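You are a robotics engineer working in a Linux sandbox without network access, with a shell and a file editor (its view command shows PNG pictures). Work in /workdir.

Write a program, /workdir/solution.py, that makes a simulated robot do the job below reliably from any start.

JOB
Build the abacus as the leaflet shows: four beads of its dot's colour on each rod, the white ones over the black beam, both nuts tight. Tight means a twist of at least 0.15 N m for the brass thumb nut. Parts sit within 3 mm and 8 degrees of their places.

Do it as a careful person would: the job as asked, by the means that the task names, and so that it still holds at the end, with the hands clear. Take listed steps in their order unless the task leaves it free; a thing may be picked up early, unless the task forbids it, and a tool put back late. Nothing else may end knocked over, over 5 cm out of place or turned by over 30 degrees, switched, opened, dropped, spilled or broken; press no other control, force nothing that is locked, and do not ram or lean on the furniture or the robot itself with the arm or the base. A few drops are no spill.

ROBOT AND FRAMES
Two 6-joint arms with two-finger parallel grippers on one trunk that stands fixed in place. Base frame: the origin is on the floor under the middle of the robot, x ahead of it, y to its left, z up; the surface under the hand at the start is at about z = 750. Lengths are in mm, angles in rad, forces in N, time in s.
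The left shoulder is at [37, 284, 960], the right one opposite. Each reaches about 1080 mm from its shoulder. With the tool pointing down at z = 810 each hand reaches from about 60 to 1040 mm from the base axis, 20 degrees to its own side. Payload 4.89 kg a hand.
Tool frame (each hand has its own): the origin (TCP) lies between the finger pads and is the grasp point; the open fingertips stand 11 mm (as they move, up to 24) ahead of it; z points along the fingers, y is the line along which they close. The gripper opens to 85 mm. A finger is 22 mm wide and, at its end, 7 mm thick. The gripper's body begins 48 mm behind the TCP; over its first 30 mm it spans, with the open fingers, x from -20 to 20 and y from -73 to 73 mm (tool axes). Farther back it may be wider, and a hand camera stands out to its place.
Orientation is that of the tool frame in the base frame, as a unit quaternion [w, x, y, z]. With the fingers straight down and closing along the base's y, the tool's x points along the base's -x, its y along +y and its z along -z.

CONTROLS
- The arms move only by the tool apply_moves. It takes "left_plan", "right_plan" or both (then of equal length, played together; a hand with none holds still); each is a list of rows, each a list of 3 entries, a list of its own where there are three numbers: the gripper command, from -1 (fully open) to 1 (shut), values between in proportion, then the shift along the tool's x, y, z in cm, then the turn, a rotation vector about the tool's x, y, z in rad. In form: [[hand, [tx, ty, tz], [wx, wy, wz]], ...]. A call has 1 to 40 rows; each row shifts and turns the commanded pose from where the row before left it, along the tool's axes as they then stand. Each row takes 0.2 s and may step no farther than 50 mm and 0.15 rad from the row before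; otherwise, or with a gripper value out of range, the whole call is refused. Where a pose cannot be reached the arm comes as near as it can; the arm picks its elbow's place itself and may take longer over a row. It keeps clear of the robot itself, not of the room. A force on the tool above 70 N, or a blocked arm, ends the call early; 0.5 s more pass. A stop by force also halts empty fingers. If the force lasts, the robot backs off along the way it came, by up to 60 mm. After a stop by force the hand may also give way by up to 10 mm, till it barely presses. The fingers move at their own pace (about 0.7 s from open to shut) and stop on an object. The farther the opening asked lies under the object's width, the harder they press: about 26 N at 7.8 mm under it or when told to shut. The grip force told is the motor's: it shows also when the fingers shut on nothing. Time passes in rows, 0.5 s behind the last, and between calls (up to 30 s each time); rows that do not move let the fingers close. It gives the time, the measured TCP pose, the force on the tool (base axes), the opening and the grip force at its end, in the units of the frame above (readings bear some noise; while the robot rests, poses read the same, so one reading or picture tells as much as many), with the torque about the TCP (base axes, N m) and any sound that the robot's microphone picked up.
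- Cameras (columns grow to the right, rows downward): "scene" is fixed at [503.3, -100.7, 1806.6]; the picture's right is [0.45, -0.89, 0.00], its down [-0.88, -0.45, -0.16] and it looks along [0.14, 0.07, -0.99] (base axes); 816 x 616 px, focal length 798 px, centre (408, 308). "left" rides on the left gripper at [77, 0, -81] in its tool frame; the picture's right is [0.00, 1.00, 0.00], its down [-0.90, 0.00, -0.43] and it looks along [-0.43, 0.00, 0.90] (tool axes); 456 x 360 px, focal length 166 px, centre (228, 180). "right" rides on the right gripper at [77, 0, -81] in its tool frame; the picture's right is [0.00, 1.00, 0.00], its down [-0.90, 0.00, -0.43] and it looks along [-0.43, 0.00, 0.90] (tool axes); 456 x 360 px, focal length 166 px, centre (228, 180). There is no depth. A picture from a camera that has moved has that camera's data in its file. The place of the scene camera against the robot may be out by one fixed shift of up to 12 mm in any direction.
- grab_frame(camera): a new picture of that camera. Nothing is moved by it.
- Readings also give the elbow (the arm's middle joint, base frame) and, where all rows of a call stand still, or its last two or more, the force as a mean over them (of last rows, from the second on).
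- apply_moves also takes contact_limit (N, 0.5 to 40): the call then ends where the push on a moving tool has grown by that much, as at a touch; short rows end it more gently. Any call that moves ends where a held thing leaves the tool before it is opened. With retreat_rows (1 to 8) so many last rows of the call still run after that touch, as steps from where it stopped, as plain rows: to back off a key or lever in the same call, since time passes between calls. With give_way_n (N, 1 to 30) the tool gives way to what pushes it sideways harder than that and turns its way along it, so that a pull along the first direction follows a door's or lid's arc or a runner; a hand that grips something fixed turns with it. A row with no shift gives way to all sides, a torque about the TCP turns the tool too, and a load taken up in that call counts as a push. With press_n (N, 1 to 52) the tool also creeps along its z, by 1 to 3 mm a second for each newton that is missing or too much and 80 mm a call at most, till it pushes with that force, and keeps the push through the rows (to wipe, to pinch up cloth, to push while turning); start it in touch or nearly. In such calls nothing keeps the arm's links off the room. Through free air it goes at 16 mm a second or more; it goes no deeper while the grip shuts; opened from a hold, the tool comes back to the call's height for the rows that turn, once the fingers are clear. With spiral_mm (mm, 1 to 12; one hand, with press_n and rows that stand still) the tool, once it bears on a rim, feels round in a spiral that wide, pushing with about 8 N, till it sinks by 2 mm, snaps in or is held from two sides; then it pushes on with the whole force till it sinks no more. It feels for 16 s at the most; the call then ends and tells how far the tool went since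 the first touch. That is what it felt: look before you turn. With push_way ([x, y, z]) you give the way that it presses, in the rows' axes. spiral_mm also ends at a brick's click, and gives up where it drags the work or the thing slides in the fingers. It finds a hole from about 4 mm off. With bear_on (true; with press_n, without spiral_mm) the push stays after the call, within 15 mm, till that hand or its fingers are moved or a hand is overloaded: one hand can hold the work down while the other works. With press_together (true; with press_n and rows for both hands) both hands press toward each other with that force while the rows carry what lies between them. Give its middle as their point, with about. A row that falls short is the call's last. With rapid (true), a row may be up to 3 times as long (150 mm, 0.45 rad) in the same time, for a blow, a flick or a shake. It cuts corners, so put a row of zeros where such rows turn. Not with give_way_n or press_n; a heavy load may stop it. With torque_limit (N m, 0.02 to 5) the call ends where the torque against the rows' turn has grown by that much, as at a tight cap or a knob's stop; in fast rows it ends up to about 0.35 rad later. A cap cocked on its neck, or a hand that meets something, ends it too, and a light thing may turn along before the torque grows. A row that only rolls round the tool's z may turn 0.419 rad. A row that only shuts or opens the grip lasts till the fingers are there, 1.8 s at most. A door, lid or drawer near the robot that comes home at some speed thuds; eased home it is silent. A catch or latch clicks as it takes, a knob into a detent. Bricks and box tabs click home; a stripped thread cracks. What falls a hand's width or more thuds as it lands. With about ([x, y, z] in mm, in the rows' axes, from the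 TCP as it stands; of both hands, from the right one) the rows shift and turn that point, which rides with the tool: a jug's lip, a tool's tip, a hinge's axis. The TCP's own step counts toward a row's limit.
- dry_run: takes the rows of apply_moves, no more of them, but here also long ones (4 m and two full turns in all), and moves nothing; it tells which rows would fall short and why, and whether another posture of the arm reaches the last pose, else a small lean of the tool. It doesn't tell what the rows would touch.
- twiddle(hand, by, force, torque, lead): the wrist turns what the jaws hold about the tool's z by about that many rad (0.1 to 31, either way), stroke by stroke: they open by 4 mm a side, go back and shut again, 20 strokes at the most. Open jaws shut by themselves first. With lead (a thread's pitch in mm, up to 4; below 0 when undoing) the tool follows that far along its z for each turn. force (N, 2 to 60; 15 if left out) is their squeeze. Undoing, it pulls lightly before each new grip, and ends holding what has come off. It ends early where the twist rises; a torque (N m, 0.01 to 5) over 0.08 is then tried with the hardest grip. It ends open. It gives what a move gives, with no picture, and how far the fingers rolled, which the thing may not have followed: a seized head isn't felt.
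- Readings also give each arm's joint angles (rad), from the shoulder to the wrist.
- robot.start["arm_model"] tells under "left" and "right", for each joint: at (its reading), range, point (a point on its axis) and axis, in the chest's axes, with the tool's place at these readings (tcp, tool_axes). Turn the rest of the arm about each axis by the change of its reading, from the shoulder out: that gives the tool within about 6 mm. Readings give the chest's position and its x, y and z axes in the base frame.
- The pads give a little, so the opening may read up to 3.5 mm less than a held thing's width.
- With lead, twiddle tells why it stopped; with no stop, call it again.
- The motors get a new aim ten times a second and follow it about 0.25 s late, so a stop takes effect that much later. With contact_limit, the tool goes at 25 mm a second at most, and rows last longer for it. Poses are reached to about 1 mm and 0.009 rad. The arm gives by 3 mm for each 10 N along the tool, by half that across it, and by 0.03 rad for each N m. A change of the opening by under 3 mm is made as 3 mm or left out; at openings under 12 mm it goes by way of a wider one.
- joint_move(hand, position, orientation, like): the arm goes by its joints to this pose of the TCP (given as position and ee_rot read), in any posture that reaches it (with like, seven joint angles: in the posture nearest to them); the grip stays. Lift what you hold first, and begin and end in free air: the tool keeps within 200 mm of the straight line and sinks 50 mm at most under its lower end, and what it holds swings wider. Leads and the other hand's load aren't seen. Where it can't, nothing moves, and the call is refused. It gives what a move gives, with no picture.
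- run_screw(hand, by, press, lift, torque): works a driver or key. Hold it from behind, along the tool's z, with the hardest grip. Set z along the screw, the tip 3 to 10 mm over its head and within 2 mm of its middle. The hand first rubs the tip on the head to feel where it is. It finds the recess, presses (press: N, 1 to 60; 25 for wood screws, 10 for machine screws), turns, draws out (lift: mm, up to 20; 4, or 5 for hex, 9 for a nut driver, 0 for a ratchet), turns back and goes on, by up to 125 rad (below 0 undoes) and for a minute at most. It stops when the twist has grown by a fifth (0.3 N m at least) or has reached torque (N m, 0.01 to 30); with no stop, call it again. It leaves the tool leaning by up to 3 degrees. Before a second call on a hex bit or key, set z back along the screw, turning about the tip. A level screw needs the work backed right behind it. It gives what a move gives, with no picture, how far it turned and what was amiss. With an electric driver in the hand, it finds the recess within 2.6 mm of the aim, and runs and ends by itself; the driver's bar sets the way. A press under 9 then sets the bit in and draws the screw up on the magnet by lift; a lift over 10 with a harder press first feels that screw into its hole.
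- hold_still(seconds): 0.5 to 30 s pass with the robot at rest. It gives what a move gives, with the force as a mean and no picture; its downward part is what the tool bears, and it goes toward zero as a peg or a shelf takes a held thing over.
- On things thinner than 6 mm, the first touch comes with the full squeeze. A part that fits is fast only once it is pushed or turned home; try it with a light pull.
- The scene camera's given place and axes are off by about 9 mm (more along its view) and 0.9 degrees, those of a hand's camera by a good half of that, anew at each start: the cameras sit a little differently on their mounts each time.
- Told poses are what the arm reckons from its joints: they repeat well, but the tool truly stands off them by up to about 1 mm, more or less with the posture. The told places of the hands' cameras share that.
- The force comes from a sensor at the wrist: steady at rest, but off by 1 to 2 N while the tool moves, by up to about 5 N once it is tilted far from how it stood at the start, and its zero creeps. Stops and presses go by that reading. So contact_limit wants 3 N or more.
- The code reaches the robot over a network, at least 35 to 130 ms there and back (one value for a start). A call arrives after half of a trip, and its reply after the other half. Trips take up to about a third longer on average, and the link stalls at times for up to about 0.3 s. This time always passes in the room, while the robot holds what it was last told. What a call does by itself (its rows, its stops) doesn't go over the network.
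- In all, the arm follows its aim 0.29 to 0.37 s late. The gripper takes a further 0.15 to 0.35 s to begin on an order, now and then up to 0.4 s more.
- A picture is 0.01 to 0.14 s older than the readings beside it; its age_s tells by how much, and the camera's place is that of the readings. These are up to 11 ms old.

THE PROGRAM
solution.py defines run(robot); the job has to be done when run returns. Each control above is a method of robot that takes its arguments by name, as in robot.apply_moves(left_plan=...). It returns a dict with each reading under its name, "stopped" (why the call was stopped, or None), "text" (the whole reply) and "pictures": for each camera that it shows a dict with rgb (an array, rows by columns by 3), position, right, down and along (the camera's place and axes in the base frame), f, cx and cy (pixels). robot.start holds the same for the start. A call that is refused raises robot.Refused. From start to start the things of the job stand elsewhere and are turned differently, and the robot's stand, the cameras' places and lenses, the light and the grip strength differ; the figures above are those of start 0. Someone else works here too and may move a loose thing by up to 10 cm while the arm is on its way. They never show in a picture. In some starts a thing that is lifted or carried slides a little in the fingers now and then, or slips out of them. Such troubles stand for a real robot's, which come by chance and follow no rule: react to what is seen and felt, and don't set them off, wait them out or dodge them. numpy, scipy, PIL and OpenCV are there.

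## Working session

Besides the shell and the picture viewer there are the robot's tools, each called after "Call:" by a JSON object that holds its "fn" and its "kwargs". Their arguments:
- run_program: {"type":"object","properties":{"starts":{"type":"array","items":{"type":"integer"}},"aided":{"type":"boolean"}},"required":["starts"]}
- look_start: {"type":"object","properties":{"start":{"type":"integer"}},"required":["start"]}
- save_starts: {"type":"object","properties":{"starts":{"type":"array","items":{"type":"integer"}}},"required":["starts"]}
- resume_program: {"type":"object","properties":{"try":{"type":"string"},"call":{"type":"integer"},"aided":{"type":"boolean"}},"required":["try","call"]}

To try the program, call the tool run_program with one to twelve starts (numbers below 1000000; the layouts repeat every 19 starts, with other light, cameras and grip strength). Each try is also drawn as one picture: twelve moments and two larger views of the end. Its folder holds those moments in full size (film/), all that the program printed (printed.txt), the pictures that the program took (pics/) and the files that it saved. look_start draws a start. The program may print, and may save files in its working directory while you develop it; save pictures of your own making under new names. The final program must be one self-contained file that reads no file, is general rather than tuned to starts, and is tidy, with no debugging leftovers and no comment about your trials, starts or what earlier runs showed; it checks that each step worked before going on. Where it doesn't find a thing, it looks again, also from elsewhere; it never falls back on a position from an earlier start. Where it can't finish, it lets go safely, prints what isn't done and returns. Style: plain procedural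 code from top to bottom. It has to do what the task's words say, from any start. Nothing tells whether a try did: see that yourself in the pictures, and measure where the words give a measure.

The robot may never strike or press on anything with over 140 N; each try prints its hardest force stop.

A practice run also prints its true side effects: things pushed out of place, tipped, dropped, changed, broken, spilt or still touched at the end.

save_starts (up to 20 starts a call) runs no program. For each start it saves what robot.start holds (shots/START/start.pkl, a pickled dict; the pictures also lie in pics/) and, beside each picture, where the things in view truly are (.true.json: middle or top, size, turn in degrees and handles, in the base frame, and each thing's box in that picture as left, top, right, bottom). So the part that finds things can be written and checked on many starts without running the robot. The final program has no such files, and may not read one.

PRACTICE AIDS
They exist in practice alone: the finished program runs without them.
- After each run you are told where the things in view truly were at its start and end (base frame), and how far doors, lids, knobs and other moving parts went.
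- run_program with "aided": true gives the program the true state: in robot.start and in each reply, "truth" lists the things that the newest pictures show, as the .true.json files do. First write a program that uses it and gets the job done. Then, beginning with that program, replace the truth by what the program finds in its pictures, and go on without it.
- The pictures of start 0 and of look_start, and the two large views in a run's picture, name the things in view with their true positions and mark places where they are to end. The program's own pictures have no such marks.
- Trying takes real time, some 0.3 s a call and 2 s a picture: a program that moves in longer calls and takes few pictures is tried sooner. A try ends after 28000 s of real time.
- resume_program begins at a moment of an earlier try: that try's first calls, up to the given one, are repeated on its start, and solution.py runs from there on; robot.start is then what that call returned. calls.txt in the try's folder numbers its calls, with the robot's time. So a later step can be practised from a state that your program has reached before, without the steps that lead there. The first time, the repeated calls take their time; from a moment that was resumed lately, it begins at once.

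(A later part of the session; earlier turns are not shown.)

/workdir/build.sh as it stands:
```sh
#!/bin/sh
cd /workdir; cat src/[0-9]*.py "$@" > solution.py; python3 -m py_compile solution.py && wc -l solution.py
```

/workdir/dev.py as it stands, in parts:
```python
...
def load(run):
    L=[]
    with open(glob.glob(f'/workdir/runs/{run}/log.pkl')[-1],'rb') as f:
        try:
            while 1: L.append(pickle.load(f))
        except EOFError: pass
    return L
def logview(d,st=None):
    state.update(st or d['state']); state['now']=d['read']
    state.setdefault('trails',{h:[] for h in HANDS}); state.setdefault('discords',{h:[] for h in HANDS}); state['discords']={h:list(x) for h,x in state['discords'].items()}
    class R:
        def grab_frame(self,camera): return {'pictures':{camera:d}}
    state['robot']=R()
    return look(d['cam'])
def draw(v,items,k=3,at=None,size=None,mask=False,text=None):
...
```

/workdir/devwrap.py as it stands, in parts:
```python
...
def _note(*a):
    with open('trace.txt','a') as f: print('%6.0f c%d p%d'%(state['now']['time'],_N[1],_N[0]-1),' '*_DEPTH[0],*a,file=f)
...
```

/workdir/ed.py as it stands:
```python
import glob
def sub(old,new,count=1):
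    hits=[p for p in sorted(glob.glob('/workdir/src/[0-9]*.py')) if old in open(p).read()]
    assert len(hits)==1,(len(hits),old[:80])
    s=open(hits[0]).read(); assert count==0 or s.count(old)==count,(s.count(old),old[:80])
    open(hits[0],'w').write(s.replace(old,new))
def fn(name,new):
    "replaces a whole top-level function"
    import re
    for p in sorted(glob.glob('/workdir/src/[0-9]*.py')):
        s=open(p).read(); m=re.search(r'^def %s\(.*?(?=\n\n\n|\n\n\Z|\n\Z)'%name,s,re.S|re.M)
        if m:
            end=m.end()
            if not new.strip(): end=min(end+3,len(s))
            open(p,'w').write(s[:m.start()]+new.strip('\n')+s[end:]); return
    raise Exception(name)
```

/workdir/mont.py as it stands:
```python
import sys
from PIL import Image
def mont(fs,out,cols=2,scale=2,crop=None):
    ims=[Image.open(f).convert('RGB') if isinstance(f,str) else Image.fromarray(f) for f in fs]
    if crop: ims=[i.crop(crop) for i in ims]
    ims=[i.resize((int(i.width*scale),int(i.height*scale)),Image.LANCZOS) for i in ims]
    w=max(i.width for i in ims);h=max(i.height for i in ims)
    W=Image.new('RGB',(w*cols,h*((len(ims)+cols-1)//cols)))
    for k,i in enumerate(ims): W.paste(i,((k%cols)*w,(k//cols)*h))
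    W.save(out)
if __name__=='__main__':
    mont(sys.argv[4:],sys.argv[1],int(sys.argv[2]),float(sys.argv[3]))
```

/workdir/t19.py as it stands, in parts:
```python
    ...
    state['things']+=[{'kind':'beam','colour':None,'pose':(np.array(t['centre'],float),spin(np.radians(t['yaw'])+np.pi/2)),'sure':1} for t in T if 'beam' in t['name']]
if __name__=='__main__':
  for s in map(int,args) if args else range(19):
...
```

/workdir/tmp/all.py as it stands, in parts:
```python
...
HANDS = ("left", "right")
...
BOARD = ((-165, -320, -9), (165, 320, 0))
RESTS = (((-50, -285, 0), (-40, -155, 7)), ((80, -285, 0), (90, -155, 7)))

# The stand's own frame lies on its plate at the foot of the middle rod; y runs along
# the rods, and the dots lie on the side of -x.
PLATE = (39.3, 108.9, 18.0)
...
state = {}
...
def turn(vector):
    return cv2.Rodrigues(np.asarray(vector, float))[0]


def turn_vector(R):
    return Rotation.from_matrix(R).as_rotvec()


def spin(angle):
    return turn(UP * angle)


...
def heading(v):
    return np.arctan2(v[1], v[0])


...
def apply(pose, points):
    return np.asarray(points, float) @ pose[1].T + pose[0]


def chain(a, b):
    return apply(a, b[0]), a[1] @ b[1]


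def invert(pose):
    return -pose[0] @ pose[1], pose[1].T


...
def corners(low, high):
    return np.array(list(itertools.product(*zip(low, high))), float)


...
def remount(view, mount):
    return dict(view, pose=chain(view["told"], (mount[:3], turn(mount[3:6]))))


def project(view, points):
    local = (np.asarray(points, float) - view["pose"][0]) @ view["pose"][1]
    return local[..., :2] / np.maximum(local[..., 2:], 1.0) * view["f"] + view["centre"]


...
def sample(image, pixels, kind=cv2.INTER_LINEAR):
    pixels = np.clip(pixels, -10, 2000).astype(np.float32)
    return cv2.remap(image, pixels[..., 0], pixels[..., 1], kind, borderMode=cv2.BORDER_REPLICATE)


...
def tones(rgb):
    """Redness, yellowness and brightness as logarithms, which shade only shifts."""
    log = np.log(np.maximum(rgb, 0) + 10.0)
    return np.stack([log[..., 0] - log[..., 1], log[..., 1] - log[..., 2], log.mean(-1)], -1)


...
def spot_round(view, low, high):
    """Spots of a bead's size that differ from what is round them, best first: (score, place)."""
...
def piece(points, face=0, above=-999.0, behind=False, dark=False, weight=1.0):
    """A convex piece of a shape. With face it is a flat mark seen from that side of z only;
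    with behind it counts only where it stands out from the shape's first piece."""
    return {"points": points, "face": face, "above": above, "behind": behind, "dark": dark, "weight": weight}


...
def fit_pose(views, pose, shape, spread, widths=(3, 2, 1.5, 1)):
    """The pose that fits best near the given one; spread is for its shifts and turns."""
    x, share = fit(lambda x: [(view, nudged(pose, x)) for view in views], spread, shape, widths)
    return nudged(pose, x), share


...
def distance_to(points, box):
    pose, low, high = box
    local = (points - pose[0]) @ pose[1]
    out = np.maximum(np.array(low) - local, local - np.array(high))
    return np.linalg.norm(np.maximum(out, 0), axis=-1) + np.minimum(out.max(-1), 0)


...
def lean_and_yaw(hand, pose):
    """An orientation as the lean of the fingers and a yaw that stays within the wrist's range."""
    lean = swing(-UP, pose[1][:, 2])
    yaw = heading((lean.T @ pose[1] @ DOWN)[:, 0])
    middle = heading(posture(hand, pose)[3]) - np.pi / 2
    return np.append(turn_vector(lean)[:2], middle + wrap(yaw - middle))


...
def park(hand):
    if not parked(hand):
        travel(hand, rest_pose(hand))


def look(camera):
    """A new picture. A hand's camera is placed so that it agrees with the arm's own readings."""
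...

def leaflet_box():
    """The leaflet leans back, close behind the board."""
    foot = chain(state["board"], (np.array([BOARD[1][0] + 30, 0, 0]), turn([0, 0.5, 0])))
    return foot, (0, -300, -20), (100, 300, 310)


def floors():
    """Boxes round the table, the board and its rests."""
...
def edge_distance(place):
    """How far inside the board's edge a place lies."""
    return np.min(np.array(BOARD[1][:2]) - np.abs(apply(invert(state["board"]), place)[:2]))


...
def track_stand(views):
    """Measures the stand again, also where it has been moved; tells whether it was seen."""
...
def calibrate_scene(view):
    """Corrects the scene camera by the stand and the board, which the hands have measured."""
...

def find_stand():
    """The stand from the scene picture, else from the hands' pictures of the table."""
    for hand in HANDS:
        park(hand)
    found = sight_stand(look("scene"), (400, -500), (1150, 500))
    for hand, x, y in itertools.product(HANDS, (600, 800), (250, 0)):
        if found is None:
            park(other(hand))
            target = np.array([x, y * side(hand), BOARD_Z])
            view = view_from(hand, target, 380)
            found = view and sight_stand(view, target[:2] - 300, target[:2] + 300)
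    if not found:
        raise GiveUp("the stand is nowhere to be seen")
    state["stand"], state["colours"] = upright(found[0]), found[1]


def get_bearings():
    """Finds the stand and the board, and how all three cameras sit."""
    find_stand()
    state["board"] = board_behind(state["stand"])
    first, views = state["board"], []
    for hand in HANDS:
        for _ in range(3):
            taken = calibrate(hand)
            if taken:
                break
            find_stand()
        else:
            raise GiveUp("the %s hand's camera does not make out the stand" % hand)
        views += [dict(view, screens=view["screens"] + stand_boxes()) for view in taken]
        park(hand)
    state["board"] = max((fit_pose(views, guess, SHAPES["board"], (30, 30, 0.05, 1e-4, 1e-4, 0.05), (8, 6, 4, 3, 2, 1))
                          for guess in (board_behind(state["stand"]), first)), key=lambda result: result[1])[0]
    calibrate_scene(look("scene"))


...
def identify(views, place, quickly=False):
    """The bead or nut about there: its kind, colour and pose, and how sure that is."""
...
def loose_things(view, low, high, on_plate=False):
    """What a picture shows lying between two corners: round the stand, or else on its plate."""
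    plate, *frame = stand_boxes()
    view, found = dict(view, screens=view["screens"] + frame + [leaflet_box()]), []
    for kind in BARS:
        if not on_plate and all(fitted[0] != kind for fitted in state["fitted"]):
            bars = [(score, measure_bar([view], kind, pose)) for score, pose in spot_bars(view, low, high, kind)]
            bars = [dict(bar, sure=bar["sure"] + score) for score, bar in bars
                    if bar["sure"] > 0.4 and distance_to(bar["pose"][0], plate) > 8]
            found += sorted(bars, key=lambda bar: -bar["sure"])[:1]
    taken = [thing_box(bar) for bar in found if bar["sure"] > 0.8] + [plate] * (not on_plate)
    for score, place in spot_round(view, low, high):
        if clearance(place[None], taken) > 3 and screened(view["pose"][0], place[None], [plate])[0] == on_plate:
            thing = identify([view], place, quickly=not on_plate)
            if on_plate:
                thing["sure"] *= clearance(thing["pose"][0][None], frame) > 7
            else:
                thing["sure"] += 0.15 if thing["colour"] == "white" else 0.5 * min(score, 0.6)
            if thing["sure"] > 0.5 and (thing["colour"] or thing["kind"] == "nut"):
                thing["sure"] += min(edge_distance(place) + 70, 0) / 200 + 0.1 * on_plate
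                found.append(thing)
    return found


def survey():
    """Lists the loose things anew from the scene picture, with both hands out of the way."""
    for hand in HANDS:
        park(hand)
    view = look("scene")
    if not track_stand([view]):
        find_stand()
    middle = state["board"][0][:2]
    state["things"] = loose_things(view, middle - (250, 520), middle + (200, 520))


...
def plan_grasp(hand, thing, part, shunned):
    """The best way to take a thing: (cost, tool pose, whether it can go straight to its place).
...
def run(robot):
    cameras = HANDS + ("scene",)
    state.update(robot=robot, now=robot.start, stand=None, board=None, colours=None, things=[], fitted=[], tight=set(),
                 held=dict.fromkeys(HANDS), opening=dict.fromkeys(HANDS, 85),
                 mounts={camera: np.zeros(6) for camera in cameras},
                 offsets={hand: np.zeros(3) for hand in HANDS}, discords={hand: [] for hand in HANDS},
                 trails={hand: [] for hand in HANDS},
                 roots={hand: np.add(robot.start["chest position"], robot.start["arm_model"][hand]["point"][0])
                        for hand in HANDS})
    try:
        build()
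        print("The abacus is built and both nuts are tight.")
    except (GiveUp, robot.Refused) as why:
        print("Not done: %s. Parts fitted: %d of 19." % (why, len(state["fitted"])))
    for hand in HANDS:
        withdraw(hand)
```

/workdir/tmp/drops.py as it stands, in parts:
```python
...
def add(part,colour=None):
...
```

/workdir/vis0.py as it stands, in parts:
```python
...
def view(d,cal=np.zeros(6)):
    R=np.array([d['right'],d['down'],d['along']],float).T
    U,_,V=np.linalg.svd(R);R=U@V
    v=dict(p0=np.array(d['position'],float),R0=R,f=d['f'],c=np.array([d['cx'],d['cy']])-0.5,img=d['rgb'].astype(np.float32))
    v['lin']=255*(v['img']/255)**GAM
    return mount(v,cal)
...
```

```bash
cd /workdir; ls runs | grep 020; for d in runs/020_*; do echo "== $d"; grep "DROP\|RESULT" $d/trace.txt | sed 's/  */ /g; s/\[ /[/g; s/\.[0-9]*//g; s/ None//; s/at \[[^]]*\] stand frame//' | awk '/DROP/{printf "%s", $0; next} {$1=$2=$3=""; print " ->" $0}' | sed 's/  */ /g; s/RESULT //'| cut -c1-110; done
```

```text
020_start0
020_start1
020_start10
020_start11
020_start12
020_start13
020_start3
020_start5
020_start6
020_start8
== runs/020_start0
 98 c51 p18 DROP bead blue [3 -45 170] edge 101 -> recovered bead blue in 90
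 312 c193 p44 DROP bead red [-95 100 146] edge 130 -> recovered bead red in 73
 392 c238 p54 DROP bead blue [-76 -88 193] edge 149 -> recovered bead blue in 84
 597 c361 p78 DROP bead red [-95 100 99] edge 130 -> recovered bead red in 83
 674 c406 p88 DROP bead red [-19 56 194 ] edge 123 -> recovered bead red in 82
 775 c460 p99 DROP beam [-120 -128 180] edge 105 -> recovered beam in 163
 930 c533 p115 DROP bead white [0 143 197] edge 105 -> recovered bead white in 88
 1008 c578 p125 DROP bead white [-95 55 122] edge 131 -> recovered bead white in 71
 1133 c649 p141 DROP top bar [-47 -200 166] edge 120 -> recovered top bar in 104
 1216 c697 p152 DROP nut [-95 -142 162] edge 130 -> recovered nut in 257
 1514 c775 p166 DROP nut [-95 142 95 ] edge 130 -> recovered nut in 298
== runs/020_start1
 208 c112 p31 DROP bead yellow [-95 54 112] edge 131 -> recovered bead yellow in 79
 283 c160 p41 DROP bead yellow [-76 -44 193] edge 149 -> recovered bead yellow in 78
 433 c252 p59 DROP bead blue [-76 -1 194] edge 150 -> recovered bead blue in 78
 551 c319 p73 DROP bead yellow [-3 260 101] edge 60 -> recovered bead yellow in 105
 782 c407 p92 DROP bead yellow [-94 -55 194] edge 132 -> recovered bead yellow in 216
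 1008 c518 p115 DROP beam [-31 -18 204 ] edge 126 -> recovered beam in 104
 1188 c612 p134 DROP bead white [3 45 170] edge 160 -> recovered bead white in 77
 1309 c679 p149 DROP nut [-43 -188 207] edge 95 -> recovered nut in 267
== runs/020_start10
 155 c93 p26 DROP bead yellow [-76 44 194] edge 150 -> recovered bead yellow in 74
 233 c141 p36 DROP bead yellow [-94 -55 194] edge 131 -> recovered bead yellow in 75
 310 c185 p46 DROP bead red [-80 45 172] edge 145 -> recovered bead red in 75
 424 c254 p60 DROP bead blue [-19 -33 193 ] edge 123 -> recovered bead blue in 103
 542 c312 p76 DROP bead blue [-95 -8 129] edge 131 -> recovered bead blue in 94
 -> LOST bead yellow False
 1290 c552 p159 DROP bead red [-95 99 152] edge 130 -> recovered bead red in 84
 1488 c660 p181 DROP bead white [-0 191 197] edge 105 -> recovered bead white in 86
 1567 c706 p191 DROP bead white [-109 61 194] edge 117 -> recovered bead white in 71
 1681 c778 p205 DROP top bar [-120 0 158] edge 106 -> recovered top bar in 93
 1761 c825 p216 DROP nut [-38 -66 207] edge 142 -> recovered nut in 266
 2068 c908 p232 DROP nut [-95 33 118] edge 130 -> recovered nut in 296
== runs/020_start11
 124 c73 p22 DROP bead blue [-75 -3 196] edge 152 -> recovered bead blue in 86
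 207 c117 p32 DROP bead yellow [-76 44 193] edge 149 -> recovered bead yellow in 78
 316 c185 p46 DROP bead red [-95 100 114] edge 131 -> recovered bead red in 72
 485 c284 p66 DROP bead blue [-64 6 114] edge 161 -> recovered bead blue in 142
 642 c369 p82 DROP bead yellow [3 -0 171] edge 100 -> recovered bead yellow in 82
 900 c505 p107 DROP beam [-12 -63 204] edge 119 -> recovered beam in 102
 1034 c576 p121 DROP bead white [13 20 193] edge 140 -> recovered bead white in 77
 -> LOST bead white False
 1654 c815 p201 DROP nut [-4 -197 119] edge 105 -> recovered nut in 296
 1987 c910 p215 DROP nut [-98 38 117] edge 28 -> recovered nut in 295
== runs/020_start12
 384 c248 p54 DROP bead yellow [24 43 196] edge 80 -> recovered bead yellow in 159
 546 c329 p74 DROP bead red [-37 66 193] edge 142 -> recovered bead red in 84
 -> LOST bead red True
 1230 c535 p151 DROP beam [-45 0 179] edge 149 -> recovered beam in 130
 1456 c662 p178 DROP top bar [-45 -0 180 ] edge 149 -> recovered top bar in 193
 1880 c794 p205 DROP nut [-56 54 208] edge 114 -> recovered nut in 285
== runs/020_start13
 280 c156 p39 DROP bead red [-75 89 197] edge 152 -> recovered bead red in 86
 355 c202 p49 DROP bead red [-51 140 132] edge 154 -> recovered bead red in 91
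 458 c249 p59 DROP bead blue [-0 -44 193] edge 105 -> recovered bead blue in 87
 566 c315 p73 DROP bead yellow [-96 -54 193] edge 129 -> recovered bead yellow in 76
 643 c363 p83 DROP bead yellow [-95 -54 122] edge 129 -> recovered bead yellow in 81
 729 c412 p93 DROP bead red [-109 44 164] edge 118 -> recovered bead red in 94
 938 c516 p114 DROP beam [25 -94 204] edge 141 -> LOST beam True
== runs/020_start3
 274 c186 p42 DROP bead blue [-76 -1 194] edge 149 -> recovered bead blue in 71
 471 c308 p66 DROP bead red [-19 56 195] edge 125 -> recovered bead red in 100
 702 c423 p92 DROP bead white [-0 -44 193] edge 106 -> recovered bead white in 88
 -> LOST bead white False
 1414 c705 p188 DROP nut [-96 -142 186] edge 129 -> recovered nut in 253
== runs/020_start5
 94 c53 p20 DROP bead blue [-71 -5 196] edge 155 -> recovered bead blue in 94
 414 c254 p60 DROP bead yellow [-77 129 194] edge 148 -> recovered bead yellow in 82
 567 c349 p78 DROP bead red [-57 78 194] edge 162 -> recovered bead red in 81
 960 c566 p119 DROP nut [-57 -56 207] edge 110 -> recovered nut in 333
== runs/020_start6
 160 c99 p26 DROP bead yellow [-94 55 99] edge 131 -> recovered bead yellow in 72
 240 c145 p36 DROP bead yellow [62 108 194] edge 42 -> recovered bead yellow in 88
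 326 c194 p46 DROP bead red [-95 100 153 ] edge 131 -> recovered bead red in 87
 442 c256 p60 DROP bead blue [-67 -6 98] edge 158 -> recovered bead blue in 80
 -> LOST bead yellow True
 1166 c511 p137 DROP bead red [-38 23 194] edge 143 -> recovered bead red in 79
 -> LOST bead white False
 2088 c891 p255 DROP top bar [-47 -201 180] edge 119 -> recovered top bar in 88
 2170 c938 p265 DROP nut [-19 -98 206] edge 123 -> recovered nut in 265
 2484 c1022 p281 DROP nut [-94 31 206] edge 131 -> recovered nut in 385
== runs/020_start8
 130 c72 p22 DROP bead blue [-75 -0 194] edge 150 -> recovered bead blue in 79
 726 c409 p84 DROP beam [-69 -46 181] edge 155 -> recovered beam in 132
 913 c499 p104 DROP bead white [-19 55 194 ] edge 123 -> recovered bead white in 101
 1023 c554 p119 DROP top bar [-140 -53 147] edge 85 -> recovered top bar in 91
```

```bash
cd /workdir; cat > tw.sh <<'E'
#!/bin/sh
# tw.sh run t0 t1 [n]: compact trace between two times
awk -v a=$2 -v b=$3 '$1>=a && $1<=b' runs/$1/trace.txt | grep -v "track_stand = True\|! short travel\|let_go None thud\|add = None\|line_up\|twiddle\|search = None" | sed 's/apply_moves //; s/\/None//; s/ = None//; s/  */ /g; s/\[ /[/g; s/ M \[.*\] gap/ gap/; s/ (.bead.*//; s/ [a-z][a-z]-*0\.[0-2][0-9]//g' | cut -c1-130 | head -${4:-30}; echo
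E
chmod +x tw.sh; for r in 3 6 11 13; do grep -n "LOST" runs/020_start$r/trace.txt; done; n=$(grep "add> ('bead', 45.0, 100" runs/020_start3/trace.txt | awk '{print $1}'); ./tw.sh 020_start3 $n 1300 28
```

```text
338:  1350 c666 p181  RESULT LOST bead white False
244:  1102 c476 p131  RESULT LOST bead yellow True
409:  2058 c877 p253  RESULT LOST bead white False
376:  1583 c775 p195  RESULT LOST bead white False
337:  1145 c580 p143  RESULT LOST beam None True
 814 c483 p106 sits = True sh 0.77 [-0.08 -0.11 0.47]
 814 c483 p106 add>
 818 c485 p107 survey to0.85 nu1.04 nu1.00 wh0.53
 818 c485 p107 search> 
 818 c486 p107 ! short follow right [2.26 -2.89 0.74] goal [716.34 -18.71 932.65] [-0. -30. 0.] stretch 583 roll 0.39 [-0.4, -1.7,
 839 c490 p108 ! short follow left [1.95 3.06 -2.2 ] goal [692.65 86.94 908.84] [-35.36 -35.36 -45. ] stretch 453 roll 0.46 [-2.9,
 903 c512 p118 take> bead/white@[821.3 331. 758. ] t0 s0.53
 908 c515 p119 remeasure = 0.49 bead/white@[819.7 321.4 760.3] t82 s0.53 last 0.53
 915 c519 p121 remeasure = 0.30 bead/white@[811.9 324.3 761.6] t78 s0.53 last 0.32
 921 c521 p122 remeasure = 0.00 bead/white@[811.9 324.3 761.6] t78 s0.53 last 0.32
 921 c521 p122 take 
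 928 c523 p123 survey to0.85 nu1.00 nu1.05 wh0.53
 928 c524 p124 survey to0.84 nu1.06 nu0.99 nu0.39 wh0.53
 928 c524 p124 search> 
 956 c530 p126 ! short follow left [-0.7 -0.3 -3.66] goal [300. 430. 1050.] [0. 0. 0.] stretch 347 roll 0.63 [-0.1, -0.8, -0.4]
 992 c542 p131 ! short follow right [0.1 -2. -1.92] goal [300. -430. 1050.] [0. 0. -0.] stretch 347 roll -0.63 [-0.6, 0.1, -0.8]
 1001 c544 p131 ! short follow left [-2.03 -1.94 -1.69] goal [837.53 94.24 974.13] [0. 0. -30.] stretch 776 roll 0.29 [-0.3, 0.0, 
 1020 c552 p135 take> bead/white@[821.4 331. 758. ] t0 s0.53
 1025 c555 p136 remeasure = 0.47 bead/white@[819.6 322. 760.6] t87 s0.53 last 0.55
 1032 c559 p138 remeasure = 0.29 bead/white@[819. 322.7 764.7] t84 s0.53 last 0.34
 1040 c561 p139 remeasure = 0.00 bead/white@[819. 322.7 764.7] t84 s0.53 last 0.26
 1040 c561 p139 take 
 1048 c563 p140 survey to0.84 nu1.03 nu0.96 wh0.53
 1048 c564 p141 survey to0.85 nu1.04 nu0.99 wh0.52
 1048 c564 p141 take> bead/white@[821.3 331. 758. ] t0 s0.52
 1060 c566 p141 ! short follow left [-0.16 2.37 -1.28] goal [856.66 331.03 953.42] [0. 0. 0.] stretch 729 roll 0.06 [0.4, -0.7, -0
 1064 c568 p142 remeasure = 0.49 bead/white@[823.7 337.6 762.5] t89 s0.52 last 0.56
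 1071 c572 p144 remeasure = 0.30 bead/white@[831.6 331.1 760.7] t45 s0.52 last 0.32
```

```bash
cd /workdir; cat dev.py | head -60; python3 - <<'E'
from dev import *
ims=[]
def crop(run,i,at,r=45):
    L=load(run); v=logview(L[i]); return draw(v,[],3,np.array(at,float),(r,r),text='%s %d %s'%(run[4:],i,L[i]['tag'][:12]))
def last(run,t0,t1):
    L=load(run); return [i for i,d in enumerate(L) if d['cam']=='scene' and t0<d['read']['time']<t1][0]
ims=[crop('020_start3',107,(562,64,771)),crop('020_start6',last('020_start6',700,1100),(957,38,758)),crop('020_start6',last('020_start6',1600,2058),(954,95,758)),
crop('020_start11',last('020_start11',1200,1583),(1029,141,762)),crop('020_start13',last('020_start13',940,1145),(828,-176,783))]
cv2.imwrite('tmp/a.png',np.hstack(ims)[...,::-1])
E
```

```text
import pickle,json,time,glob,sys
_src=''.join(open(f).read() for f in sorted(glob.glob('/workdir/src/[0-9]*.py')))
open('/workdir/tmp/all.py','w').write(_src)
exec(compile(_src,'/workdir/tmp/all.py','exec'))
from mont import mont
np.set_printoptions(suppress=True,precision=2,linewidth=200)
def load(run):
    L=[]
    with open(glob.glob(f'/workdir/runs/{run}/log.pkl')[-1],'rb') as f:
        try:
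            while 1: L.append(pickle.load(f))
        except EOFError: pass
    return L
def logview(d,st=None):
    state.update(st or d['state']); state['now']=d['read']
    state.setdefault('trails',{h:[] for h in HANDS}); state.setdefault('discords',{h:[] for h in HANDS}); state['discords']={h:list(x) for h,x in state['discords'].items()}
    class R:
        def grab_frame(self,camera): return {'pictures':{camera:d}}
    state['robot']=R()
    return look(d['cam'])
def draw(v,items,k=3,at=None,size=None,mask=False,text=None):
    im=cv2.resize(v['rgb'].astype(np.uint8),None,fx=k,fy=k,interpolation=cv2.INTER_CUBIC)
    if mask:
        h,w=im.shape[:2]; u=np.stack(np.meshgrid((np.arange(w)+.5)/k-.5,(np.arange(h)+.5)/k-.5),-1)
        d=np.concatenate([(u-v['centre'])/v['f'],np.ones((h,w,1))],-1)@v['pose'][1].T
        m=screened(v['pose'][0],v['pose'][0]+d*400,v['screens']); im[m,2]=np.minimum(im[m,2].astype(int)+90,255)
    for pose,shape in items:
        l=outline(v,pose,shape)[0]
        for q in project(v,apply(pose,l)): cv2.circle(im,tuple(np.round((q+.5)*k-.5).astype(int).tolist()),1 if k>6 else 0,(0,255,0),-1)
    if at is not None:
        h,w=v['rgb'].shape[:2]; c=np.clip(project(v,at),size,(w-size[0],h-size[1])).astype(int)
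        im=im[(c[1]-size[1])*k:(c[1]+size[1])*k,(c[0]-size[0])*k:(c[0]+size[0])*k].copy()
    if text: cv2.putText(im,text,(3,14),0,.5,(255,0,255),1)
    return im
STARTS=[0,1,2,3,4,5,7,8,9,11,13,15]
def layout(s):
    L=load(('009' if s in(9,15) else '010')+f'_start{s}'); st=L[-1]['state']
    T=[t for t in json.load(open(f'/workdir/shots/{s}/pics/000_scene.true.json'))['things']]
    return L,st,T
```

View /workdir/tmp/a.png

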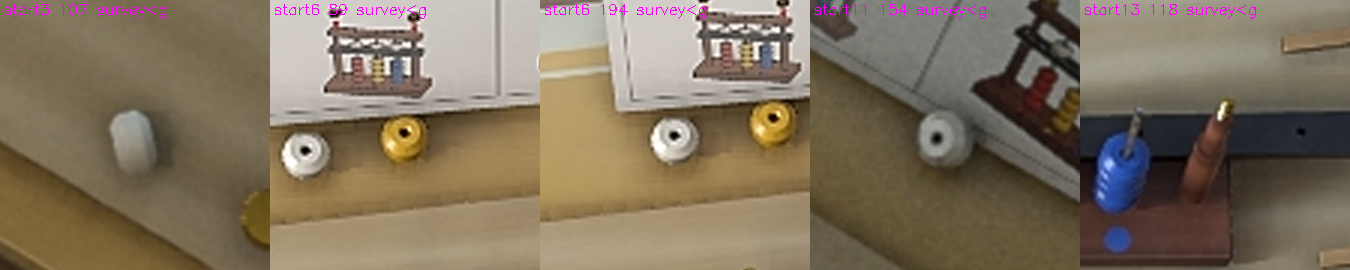

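```bash
cd /workdir; python3 - <<'E'
from dev import *
for run in('020_start6','020_start11','020_start3'):
    L=load(run); prev={}
    for i,d in enumerate(L):
        if d['cam']!='scene' or not d['truth']: continue
        T=d['truth'] if isinstance(d['truth'],list) else d['truth']['things']
        w=[tuple(np.round(t['middle']).astype(int).tolist()) for t in T if 'white' in t['name']]
        if w!=prev: print(run,i,round(d['read']['time']),w)
        prev=w
    print('board',L[-1]['state']['board'][0])
L=load('020_start3'); v=logview(L[107]); at=np.array([562,64,771.])
print([(round(s,2),p) for s,p in spot_round(v,at[:2]-60,at[:2]+60)])
for q in(True,False):
    for s,p in spot_round(v,at[:2]-60,at[:2]+60)[:3]:
        t=identify([v],p,q); print(q,t['kind'],t['colour'],t['pose'][0],round(t['sure'],2),t['pose'][1][2,2])
E
```

```text
Traceback (most recent call last):
  File "<stdin>", line 7, in <module>
KeyError: 'middle'
```

```bash
cd /workdir; python3 - <<'E'
from dev import *
L=load('020_start6'); print(str(L[0]['truth'])[:300])
for run in('020_start6','020_start11','020_start3'):
    L=load(run); prev={}
    for i,d in enumerate(L):
        if d['cam']!='scene' or not d['truth']: continue
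        T=d['truth'] if isinstance(d['truth'],list) else d['truth']['things']
        w=[tuple(np.round([v for k,v in t.items() if k.startswith(('middle','cent','pos'))][0]).astype(int).tolist()) for t in T if 'white' in t['name']]
        if w!=prev: print(run,i,round(d['read']['time']),w)
        prev=w
    print('board',L[-1]['state']['board'][0])
L=load('020_start3'); v=logview(L[107]); at=np.array([562,64,771.])
print([(round(s,2),p) for s,p in spot_round(v,at[:2]-60,at[:2]+60)])
for q in(True,False):
    for s,p in spot_round(v,at[:2]-60,at[:2]+60)[:3]:
        t=identify([v],p,q); print(q,t['kind'],t['colour'],t['pose'][0],round(t['sure'],2),t['pose'][1][2,2])
E
```

```text
[{'name': 'red abacus bead', 'centre': [700.0, 298.0, 767.0], 'size': [26.0, 26.0, 16.0], 'yaw': -94.0, 'tilt': 0, 'foot_top_z': [759.0, 775.0]}, {'name': 'yellow abacus bead', 'centre': [878.0, 143.0, 767.0], 'size': [26.0, 26.0, 16.0], 'yaw': 60.0, 'tilt': 0, 'foot_top_z': [759.0, 775.0]}, {'name'
020_start6 0 5 [(719, 48, 767), (829, 215, 767), (903, 68, 767)]
020_start6 40 253 [(719, 48, 767), (829, 215, 767), (954, 95, 758)]
020_start6 161 1378 [(810, -65, 877), (810, -20, 877), (954, 95, 758)]
020_start6 274 2416 [(808, -64, 877), (809, -19, 877), (954, 95, 758)]
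020_start6 285 2523 [(809, -64, 877), (809, -19, 877), (954, 95, 758)]
board [748.59 -18.6  759.01]
020_start11 0 5 [(749, 245, 767), (950, 225, 767), (869, 245, 767)]
020_start11 125 1047 [(749, 245, 767), (765, 19, 877), (1029, 141, 762)]
020_start11 130 1092 [(763, 64, 877), (765, 19, 877), (1029, 141, 762)]
020_start11 203 1661 [(762, 64, 877), (764, 19, 877), (1029, 141, 762)]
020_start11 217 1994 [(763, 64, 877), (765, 19, 877), (1029, 141, 762)]
board [798.56  80.7  758.98]
020_start3 0 5 [(630, 57, 767), (771, 252, 767), (862, 13, 767)]
020_start3 96 714 [(630, 57, 767), (561, 64, 771), (862, 13, 767)]
020_start3 102 761 [(760, -64, 877), (561, 64, 771), (862, 13, 767)]
020_start3 107 818 [(760, -64, 877), (561, 64, 771), (759, -19, 877)]
020_start3 199 1667 [(759, -64, 877), (561, 64, 771), (758, -20, 877)]
board [699.44 -19.53 758.95]
[(np.float32(0.42), array([562.75,   4.  , 767.  ])), (np.float32(0.28), array([562.92,  67.92, 767.  ]))]
True nut None [561.58  -1.64 769.  ] 0.74 0.9999998609953734
True bead white [559.95  66.04 766.99] 0.19 0.9999999748444485
False nut None [561.58  -1.64 769.  ] 0.8 0.9999998609953734
False bead white [560.35  64.83 769.21] 0.8 0.007327678770833863
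```

```bash
cd /workdir; cat > t30.py <<'E'
from dev import *
# first calibrated scene picture of each run, cached
import os
def scenes():
    if os.path.exists('tmp/scenes.pkl'): return pickle.load(open('tmp/scenes.pkl','rb'))
    S=[]
    for r in sorted(glob.glob('runs/01[89]_*')+glob.glob('runs/020_*')):
        r=r[5:]; L=load(r)
        S+=[(r,i,d) for i,d in enumerate(L) if d['cam']=='scene' and d['tag'].startswith('survey')]
    pickle.dump(S,open('tmp/scenes.pkl','wb')); return S
if __name__=='__main__':
    S=scenes(); print(len(S)); ims=[]; done=set()
    for r,i,d in S:
        n=int(r.split('start')[1])%19
        if n in done: continue
        done.add(n); v=logview(d)
        x,y=np.meshgrid(np.arange(300,140,-2.),np.arange(400,-400,-2.),indexing='ij')
        g=apply(state['board'],np.stack([x,y,np.full(x.shape,-9.)],-1))
        im=sample(v['rgb'],project(v,g)).astype(np.uint8); im[(300-195)//2,::4]=(255,0,0); im[(300-165)//2,::4]=(0,255,0)
        cv2.putText(im,str(n),(3,14),0,.5,(255,0,255),1); ims.append(im)
    while len(ims)%4: ims.append(ims[0]*0)
    cv2.imwrite('tmp/a.png',np.vstack([np.hstack(ims[i:i+4]) for i in range(0,len(ims),4)])[...,::-1])
E
python3 t30.py
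```

```text
288
```

View /workdir/tmp/a.png

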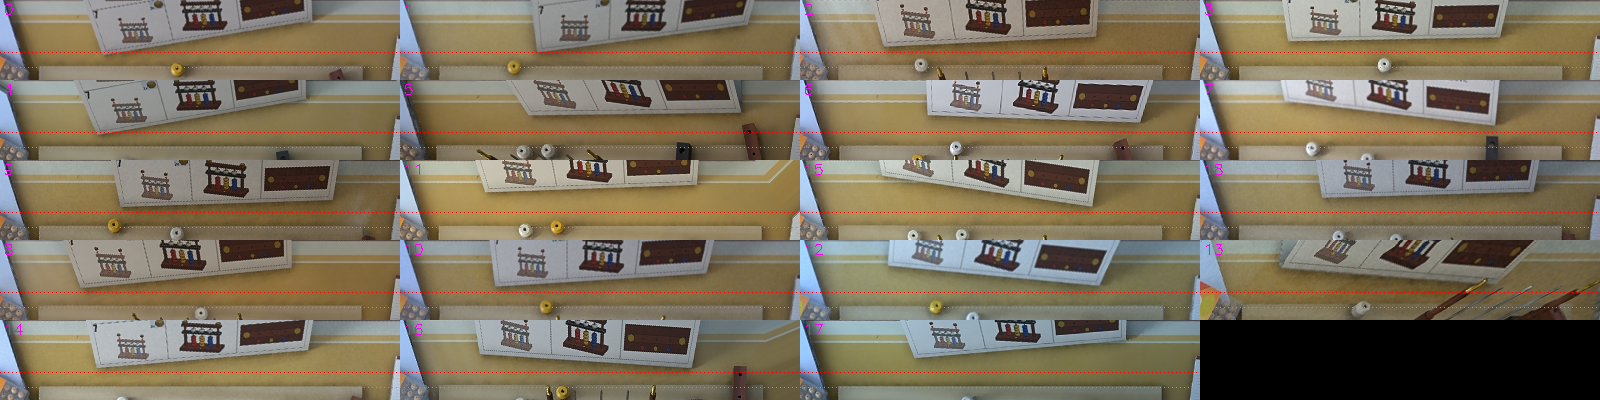

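```bash
cd /workdir; cat > t31.py <<'E'
from t30 import *
def find_leaflet(view):
    """Where the leaflet's foot lies behind the board: the nearest long, clear edge on the table."""
    across = np.array([(0, y, 0) for y in range(-120, 121, 8)], float)
    feet = [chain(state["board"], (np.array([x, 0, BOARD[0][2]]), spin(yaw)))
            for x in range(BOARD[1][0] + 25, BOARD[1][0] + 125) for yaw in np.arange(-20, 21) * 0.0125]
    sides = [tones(sample(view["rgb"], project(view, [apply(foot, across + (x, 0, 0)) for foot in feet]))) for x in (-3, 3)]
    contrast = np.linalg.norm(np.median(sides[1] - sides[0], 1), axis=1)
    return feet[np.argmax(contrast)], contrast.max()
if __name__=='__main__':
  S=scenes(); done=set()
  for r,i,d in S:
    n=int(r.split('start')[1])
    if n in done: continue
    done.add(n); v=logview(d); t=time.time(); foot,c=find_leaflet(v); t=time.time()-t
    l=chain(invert(state['board']),foot)
    L=load(r) if len(done)<=9 else None; out=''
    if L:
        views=[logview(e,d['state']) for e in L[:i] if e['cam']!='scene' and 'calibrate' in e['tag']]+[v]; best=(0,)
        for lean in(0.3,0.4,0.5,0.6):
          for y in(-60,-20,20,60):
            p=chain(foot,(np.array([0,y,0.]),turn([0,lean,0])))
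            q,s=fit_pose(views,p,[piece(corners((0,-210,0),(0.5,210,297)))],(3,30,2,.01,.1,.01),(8,6,4,2,1))
            if s>best[0]: best=(s,q)
        q=chain(invert(foot),best[1]); out='share %.2f at %s lean %.2f'%(best[0],q[0],turn_vector(q[1])[1])
    print(n,n%19,'x %.0f yaw %.1f c %.2f t %.2f'%(l[0][0]-165,np.degrees(heading(l[1][:,0])),c,t),out)
E
python3 t31.py | sort -k2n
```

```text
0 0 x 59 yaw 9.3 c 0.76 t 0.10 
19 0 x 58 yaw 9.3 c 0.63 t 0.09 share 0.63 at [ -0.97 -17.75   4.07] lean 0.58
1 1 x 47 yaw 7.9 c 0.62 t 0.10 
20 1 x 48 yaw 7.9 c 0.61 t 0.09 share 0.58 at [ -2.58 -71.66   4.26] lean 0.51
21 2 x 53 yaw 2.9 c 0.75 t 0.09 share 0.65 at [-3.97 21.59  5.02] lean 0.51
40 2 x 124 yaw -2.1 c 0.92 t 0.10 
22 3 x 58 yaw 0.7 c 0.78 t 0.09 share 0.71 at [-3.14 13.47  5.14] lean 0.51
3 3 x 59 yaw 0.7 c 0.70 t 0.10 
23 4 x 62 yaw 10.0 c 0.63 t 0.09 share 0.57 at [-2.51 -8.6   5.52] lean 0.61
24 5 x 66 yaw 0.7 c 0.73 t 0.09 share 0.63 at [ -3.03 -67.05   5.1 ] lean 0.52
5 5 x 68 yaw 0.7 c 0.76 t 0.10 
25 6 x 61 yaw -2.1 c 0.79 t 0.09 share 0.71 at [ -4.41 -64.72   5.43] lean 0.51
6 6 x 60 yaw -2.1 c 0.85 t 0.10 
26 7 x 66 yaw -7.2 c 0.72 t 0.09 share 0.72 at [-2.41 20.44  5.4 ] lean 0.51
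45 7 x 68 yaw -6.4 c 0.79 t 0.10 
27 8 x 84 yaw 7.2 c 0.77 t 0.10 
8 8 x 79 yaw 7.2 c 0.85 t 0.10 
28 9 x 48 yaw 2.1 c 0.76 t 0.09 share 0.63 at [ -3.24 -57.66   4.75] lean 0.62
47 9 x 50 yaw 1.4 c 0.63 t 0.10 
10 10 x 56 yaw 2.9 c 0.79 t 0.10 
29 10 x 56 yaw 3.6 c 0.70 t 0.10 
11 11 x 79 yaw 2.1 c 0.75 t 0.10 
30 11 x 81 yaw 2.1 c 0.77 t 0.10 
49 11 x 80 yaw 2.1 c 0.76 t 0.10 
12 12 x 63 yaw -6.4 c 0.83 t 0.10 
31 12 x 63 yaw -5.7 c 0.71 t 0.10 
13 13 x 58 yaw -5.0 c 0.78 t 0.10 
32 13 x 61 yaw -4.3 c 0.61 t 0.10 
33 14 x 58 yaw 5.0 c 0.71 t 0.10 
34 15 x 69 yaw -7.9 c 0.80 t 0.10 
53 15 x 68 yaw -8.6 c 0.80 t 0.10 
35 16 x 52 yaw -3.6 c 0.77 t 0.10 
36 17 x 75 yaw 5.0 c 0.74 t 0.10 
37 18 x 65 yaw 1.4 c 0.72 t 0.10 
```

```bash
cd /workdir; python3 - <<'E'
from ed import *
fn('leaflet_box','''
def leaflet_box():
    """The leaflet leans back from its foot, which lies close behind the board."""
    x, yaw = state["leaflet"]
    foot = (np.array([BOARD[1][0] + x, 0, BOARD[0][2]]), spin(yaw) @ turn([0, 0.5, 0]))
    return chain(state["board"], foot), (0, -300, -10), (100, 300, 320)
''')
sub('''def find_stand():''','''def find_leaflet(view):
    """The leaflet's foot is the nearest long edge on the table behind the board."""
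    feet = np.array(list(itertools.product(range(LEAFLET_GAP, 120), np.arange(-20, 21) / 80)))
    line = np.outer(np.arange(-120, 121, 8), (0, 1, 0))
    points = np.array([apply((np.array([BOARD[1][0] + x, 0, BOARD[0][2]]), spin(yaw)), line) for x, yaw in feet])
    near, far = (tones(sample(view["rgb"], project(view, apply(state["board"], points + (x, 0, 0))))) for x in (1, 7))
    contrast = np.linalg.norm(far - near, axis=2).clip(0, 0.5).mean(1)
    state["leaflet"] = feet[np.argmax(contrast - np.abs(feet) @ (0.004, 0.05))]


def find_stand():''')
sub('''    calibrate_scene(look("scene"))
''','''    view = look("scene")
    calibrate_scene(view)
    find_leaflet(remount(view, state["mounts"]["scene"]))
''')
sub('''RESTS = (((-50, -285, 0), (-40, -155, 7)), ((80, -285, 0), (90, -155, 7)))
''','''RESTS = (((-50, -285, 0), (-40, -155, 7)), ((80, -285, 0), (90, -155, 7)))
# Until the leaflet is measured, the hands keep off all that lies farther behind the board than this.
LEAFLET_GAP = 25
''')
sub('''                 trails={hand: [] for hand in HANDS},
''','''                 trails={hand: [] for hand in HANDS}, leaflet=(LEAFLET_GAP, 0.0),
''')
sub('''    """Finds the stand and the board, and how all three cameras sit."""''','''    """Finds the stand, the board and the leaflet, and how all three cameras sit."""''')
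sub('''            thing = identify([view], place, quickly=not on_plate)
''','''            thing = identify([view], place, quickly=not on_plate)
            if not on_plate and thing["sure"] < 0.45 and score > 0.2 and edge_distance(place) > -100:
                thing = identify([view], place)
''')
E
sed -i "s/state.setdefault('trails',/state.setdefault('leaflet',(25,0.)); state.setdefault('trails',/" dev.py
cat > t32.py <<'E'
from t30 import *
S=scenes(); done={}; 
for r,i,d in S:
    n=int(r.split('start')[1])
    if n in done: continue
    v=logview(d); find_leaflet(v); done[n]=state['leaflet']
print(' | '.join('%d: '%k+' '.join('%d/%.0f'%(done[n][0],np.degrees(done[n][1])) for n in sorted(done) if n%19==k) for k in range(19)))
pickle.dump(done,open('tmp/leaf.pkl','wb'))
E
python3 t32.py; nproc
cat > t33.py <<'E'
from t30 import *
import multiprocessing as mp
S=[s for s in scenes() if s[0].startswith('020')][::2]; leaf=pickle.load(open('tmp/leaf.pkl','rb'))
def job(k):
    r,i,d=S[k]; v=logview(d); state['leaflet']=leaf[int(r.split('start')[1])]
    track_stand([v]); m=state['board'][0][:2]; t=time.process_time()
    T=loose_things(v,m-(250,520),m+(260,520)); t=time.process_time()-t
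    tr=[x for x in d['truth'] if 'bead' in x['name'] and 750<x['centre'][2]<775]
    miss=[(x['name'][:2],np.round(x['centre']).tolist()) for x in tr if not any(np.linalg.norm(y['pose'][0]-x['centre'])<10 and y['sure']>0.57 for y in T)]
    false=[(y['colour'][:2],np.round(y['pose'][0]).tolist(),round(y['sure'],2),int(edge_distance(y['pose'][0]))) for y in T if y['kind']=='bead' and y['sure']>0.57 and not any(np.linalg.norm(y['pose'][0]-x['centre'])<10 for x in tr)]
    return r,i,t,miss,false,len(tr)
if __name__=='__main__':
    R=mp.Pool(4).map(job,range(len(S))); print(len(R),'pics',sum(x[5] for x in R),'beads; time',np.mean([x[2] for x in R]),max(x[2] for x in R),'miss',sum(len(x[3]) for x in R),'false',sum(len(x[4]) for x in R))
    sh=set()
    for r,i,t,miss,false,n in R:
        for x in miss+false:
            k=(r,len(x),tuple(int(c//25) for c in x[1][:2]))
            if k not in sh: sh.add(k); print(r[4:],i,'miss' if len(x)==2 else 'false',str(x).replace('.0,',',').replace('np.float64',''))
E
OMP_NUM_THREADS=1 timeout 570 python3 t33.py | head -50
```

```text
0: 52/9 53/9 | 1: 42/7 43/7 | 2: 48/2 46/3 | 3: 53/1 52/1 | 4: 57/9 | 5: 61/1 61/1 | 6: 54/-2 55/-2 | 7: 61/-6 62/-6 | 8: 56/6 57/6 | 9: 42/1 44/1 | 10: 49/4 50/4 | 11: 73/2 74/1 73/2 | 12: 57/-6 58/-5 | 13: 52/-4 57/-4 | 14: 52/5 | 15: 64/-8 62/-9 | 16: 46/-4 | 17: 68/5 | 18: 59/1
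2
85 pics 402 beads; time 8.734596855564707 12.570244075999994 miss 1 false 430
start0 16 false ('wh', [922, -54, 758.0], (0.62), -57)
start0 16 false ('wh', [947, -173, 763.0], (0.61), -81)
start0 16 false ('wh', [814, 277, 765.0], (0.72), -26)
start0 16 false ('wh', [902, 62, 758.0], (0.58), -37)
start0 48 false ('wh', [926, -53, 765.0], (0.64), -61)
start0 48 false ('wh', [943, -176, 760.0], (0.62), -78)
start0 82 false ('wh', [935, -131, 758.0], (0.59), -70)
start0 119 false ('wh', [950, -194, 761.0], (0.6), -85)
start1 19 false ('wh', [912, 221, 762.0], (0.68), -20)
start1 19 false ('wh', [1040, -296, 765.0], (0.65), -76)
start1 19 false ('wh', [1044, -316, 763.0], (0.6), -80)
start1 19 false ('wh', [1024, -170, 763.0], (0.64), -60)
start1 45 false ('wh', [914, 226, 763.0], (0.67), -26)
start1 77 false ('wh', [1021, -186, 758.0], (0.61), -57)
start1 96 false ('wh', [1025, -173, 763.0], (0.66), -61)
start1 119 false ('wh', [1026, -184, 764.0], (0.61), -62)
start10 30 false ('wh', [938, -265, 764.0], (0.74), -74)
start10 30 false ('wh', [930, -195, 760.0], (0.73), -65)
start10 30 false ('wh', [923, -40, 765.0], (0.62), -59)
start10 30 false ('wh', [935, -229, 765.0], (0.62), -70)
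start10 30 false ('wh', [931, -156, 764.0], (0.59), -67)
start10 30 false ('wh', [820, 281, 758.0], (0.6), -30)
start10 50 false ('wh', [930, -204, 760.0], (0.7), -66)
start10 115 false ('wh', [691, -302, 767.0], (0.65), 88)
start10 118 false ('wh', [925, -44, 763.0], (0.63), -60)
start10 132 false ('wh', [812, 270, 763.0], (0.7), -19)
start11 26 false ('wh', [915, 427, 765.0], (0.63), -26)
start11 50 false ('wh', [1048, 112, 765.0], (0.57), -84)
start11 50 false ('wh', [1049, 57, 765.0], (0.59), -85)
start11 86 false ('wh', [909, 421, 765.0], (0.64), -20)
start11 130 false ('wh', [1052, 61, 763.0], (0.59), -87)
start12 58 false ('wh', [878, -118, 761.0], (0.61), -64)
start12 58 false ('wh', [861, -301, 760.0], (0.77), -46)
start12 58 false ('wh', [766, 227, 762.0], (0.78), -26)
start12 58 false ('wh', [869, -217, 760.0], (0.7), -54)
start12 58 false ('wh', [869, -262, 765.0], (0.6), -55)
start12 58 false ('wh', [900, 33, 765.0], (0.71), -85)
start12 96 false ('wh', [899, 32, 765.0], (0.71), -85)
start12 96 false ('wh', [665, -388, 772.0], (0.71), 51)
start13 29 false ('wh', [1031, -28, 764.0], (0.62), -67)
start13 29 false ('wh', [1010, -234, 762.0], (0.63), -44)
start13 29 false ('wh', [1024, -141, 765.0], (0.75), -59)
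start13 29 false ('wh', [1014, -206, 766.0], (0.66), -48)
start13 29 false ('wh', [1019, -187, 765.0], (0.6), -53)
start13 29 false ('wh', [913, 278, 765.0], (0.72), -26)
start13 77 false ('wh', [1020, -165, 765.0], (0.6), -55)
start13 118 false ('wh', [823, -272, 767.0], (0.59), 116)
start3 16 miss ('bl', [523, 100, 760.0])
start3 16 false ('wh', [822, 327, 761.0], (0.63), -26)
```

```bash
cd /workdir; python3 - <<'E'
from ed import *
sub('''            if not on_plate and thing["sure"] < 0.45 and score > 0.2 and edge_distance(place) > -100:
                thing = identify([view], place)
''','''            if not on_plate and thing["sure"] < 0.45 and score > 0.2 and edge_distance(place) > 0:
                thing = identify([view], place)
                thing["sure"] -= 0.15
''')
sub('''    state["things"] = loose_things(view, middle - (250, 520), middle + (200, 520))''','''    state["things"] = loose_things(view, middle - (250, 520), middle + (260, 520))''')
E
OMP_NUM_THREADS=1 timeout 570 python3 t33.py | head -50
```

```text
85 pics 402 beads; time 6.291720316223529 8.791805856 miss 1 false 35
start0 16 false ('wh', [922, -54, 758.0], (0.62), -57)
start0 16 false ('wh', [902, 62, 758.0], (0.58), -37)
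start0 82 false ('wh', [935, -131, 758.0], (0.59), -70)
start10 30 false ('wh', [820, 281, 758.0], (0.6), -30)
start10 115 false ('wh', [691, -302, 767.0], (0.65), 88)
start12 58 false ('wh', [770, 229, 758.0], (0.59), -28)
start13 118 false ('wh', [823, -272, 767.0], (0.59), 116)
start3 16 miss ('bl', [523, 100, 760.0])
start5 24 false ('wh', [921, 229, 758.0], (0.61), -28)
start8 134 false ('wh', [872, 380, 758.0], (0.59), -30)
```

```bash
cd /workdir; cat > t34.py <<'E'
from t30 import *
S=scenes(); leaf=pickle.load(open('tmp/leaf.pkl','rb'))
for run,i0,at in(('020_start6',89,(957,38,758)),('020_start6',194,(954,95,758)),('020_start11',154,(1029,141,762)),('020_start3',107,(562,64,771))):
    r,i,d=[s for s in S if s[0]==run and s[1]==i0][0]; v=logview(d); state['leaflet']=leaf[int(r.split('start')[1])]
    track_stand([v]); m=state['board'][0][:2]; state['things']=loose_things(v,m-(250,520),m+(260,520))
    th=min(state['things'],key=lambda t:np.linalg.norm(t['pose'][0]-at)); print(run,th['kind'],th['colour'],th['pose'][0],round(th['sure'],2),'tilt %.2f'%th['pose'][1][2,2],'to leaflet %.1f'%distance_to(np.array(at,float),leaflet_box()))
    for h in HANDS:
        c,g,direct=plan_grasp(h,th,('bead',0.,100.),[]); print('  ',h,round(c,2),direct,g and np.degrees(lean_and_yaw(h,g)))
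E
python3 t34.py
```

```text
020_start6 bead yellow [956.99  39.76 758.  ] 1.07 tilt 1.00 to leaflet 14.8
   left inf False None
   right inf False None
020_start6 bead white [952.86  96.46 758.  ] 0.93 tilt 1.00 to leaflet 19.2
   left 0.86 True [ -2.07  -7.73 -15.  ]
   right inf False None
020_start11 bead white [1024.87  144.51  757.99] 0.75 tilt 1.00 to leaflet 10.4
   left 3.69 True [ -0.01 -25.02   0.  ]
   right inf False None
020_start3 bead white [560.31  64.8  769.38] 0.8 tilt 0.01 to leaflet 350.9
   left 1.64 True [ 31.22  31.24 -44.99]
   right 1.64 True [ 31.22  31.24 -44.99]
```

```bash
cd /workdir; grep "add> ('bead', 0.0, 56" runs/020_start6/trace.txt; grep "add> ('bead', 45.0, 100" runs/020_start11/trace.txt runs/020_start3/trace.txt
cat > tmp/hook_leaf.py <<'E'


def _hook(part,colour):
    if 'leaflet' not in state:
        state['leaflet']=(LEAFLET_GAP,0.0)
        for h in HANDS: park(h)
        find_leaflet(look('scene')); _note('leaflet',state['leaflet']); survey()
def _STOP(part): return part==('bead',45.0,100.0)
E
a=$(grep "add> ('bead', 0.0, 56" runs/020_start6/trace.txt | awk '{print substr($2,2)}'); b=$(grep "add> ('bead', 45.0, 100" runs/020_start11/trace.txt | awk '{print substr($2,2)}'); c=$(grep "add> ('bead', 45.0, 100" runs/020_start3/trace.txt | awk '{print substr($2,2)}'); python3 mkresume.py 020_start6 $a 020_start11 $b 020_start3 $c tmp/hook_leaf.py
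```

```text
   574 c337 p76  add> ('bead', 0.0, 56.0) yellow
runs/020_start11/trace.txt:  1088 c608 p129  add> ('bead', 45.0, 100.0) white
runs/020_start3/trace.txt:   814 c483 p106  add> ('bead', 45.0, 100.0) white
1876 solution.py
020_start6 337 574.0 add (('bead', 0.0, 56.0), 'yellow')
020_start11 608 1088.0 add (('bead', 45.0, 100.0), 'white')
020_start3 483 814.0 add (('bead', 45.0, 100.0), 'white')
```

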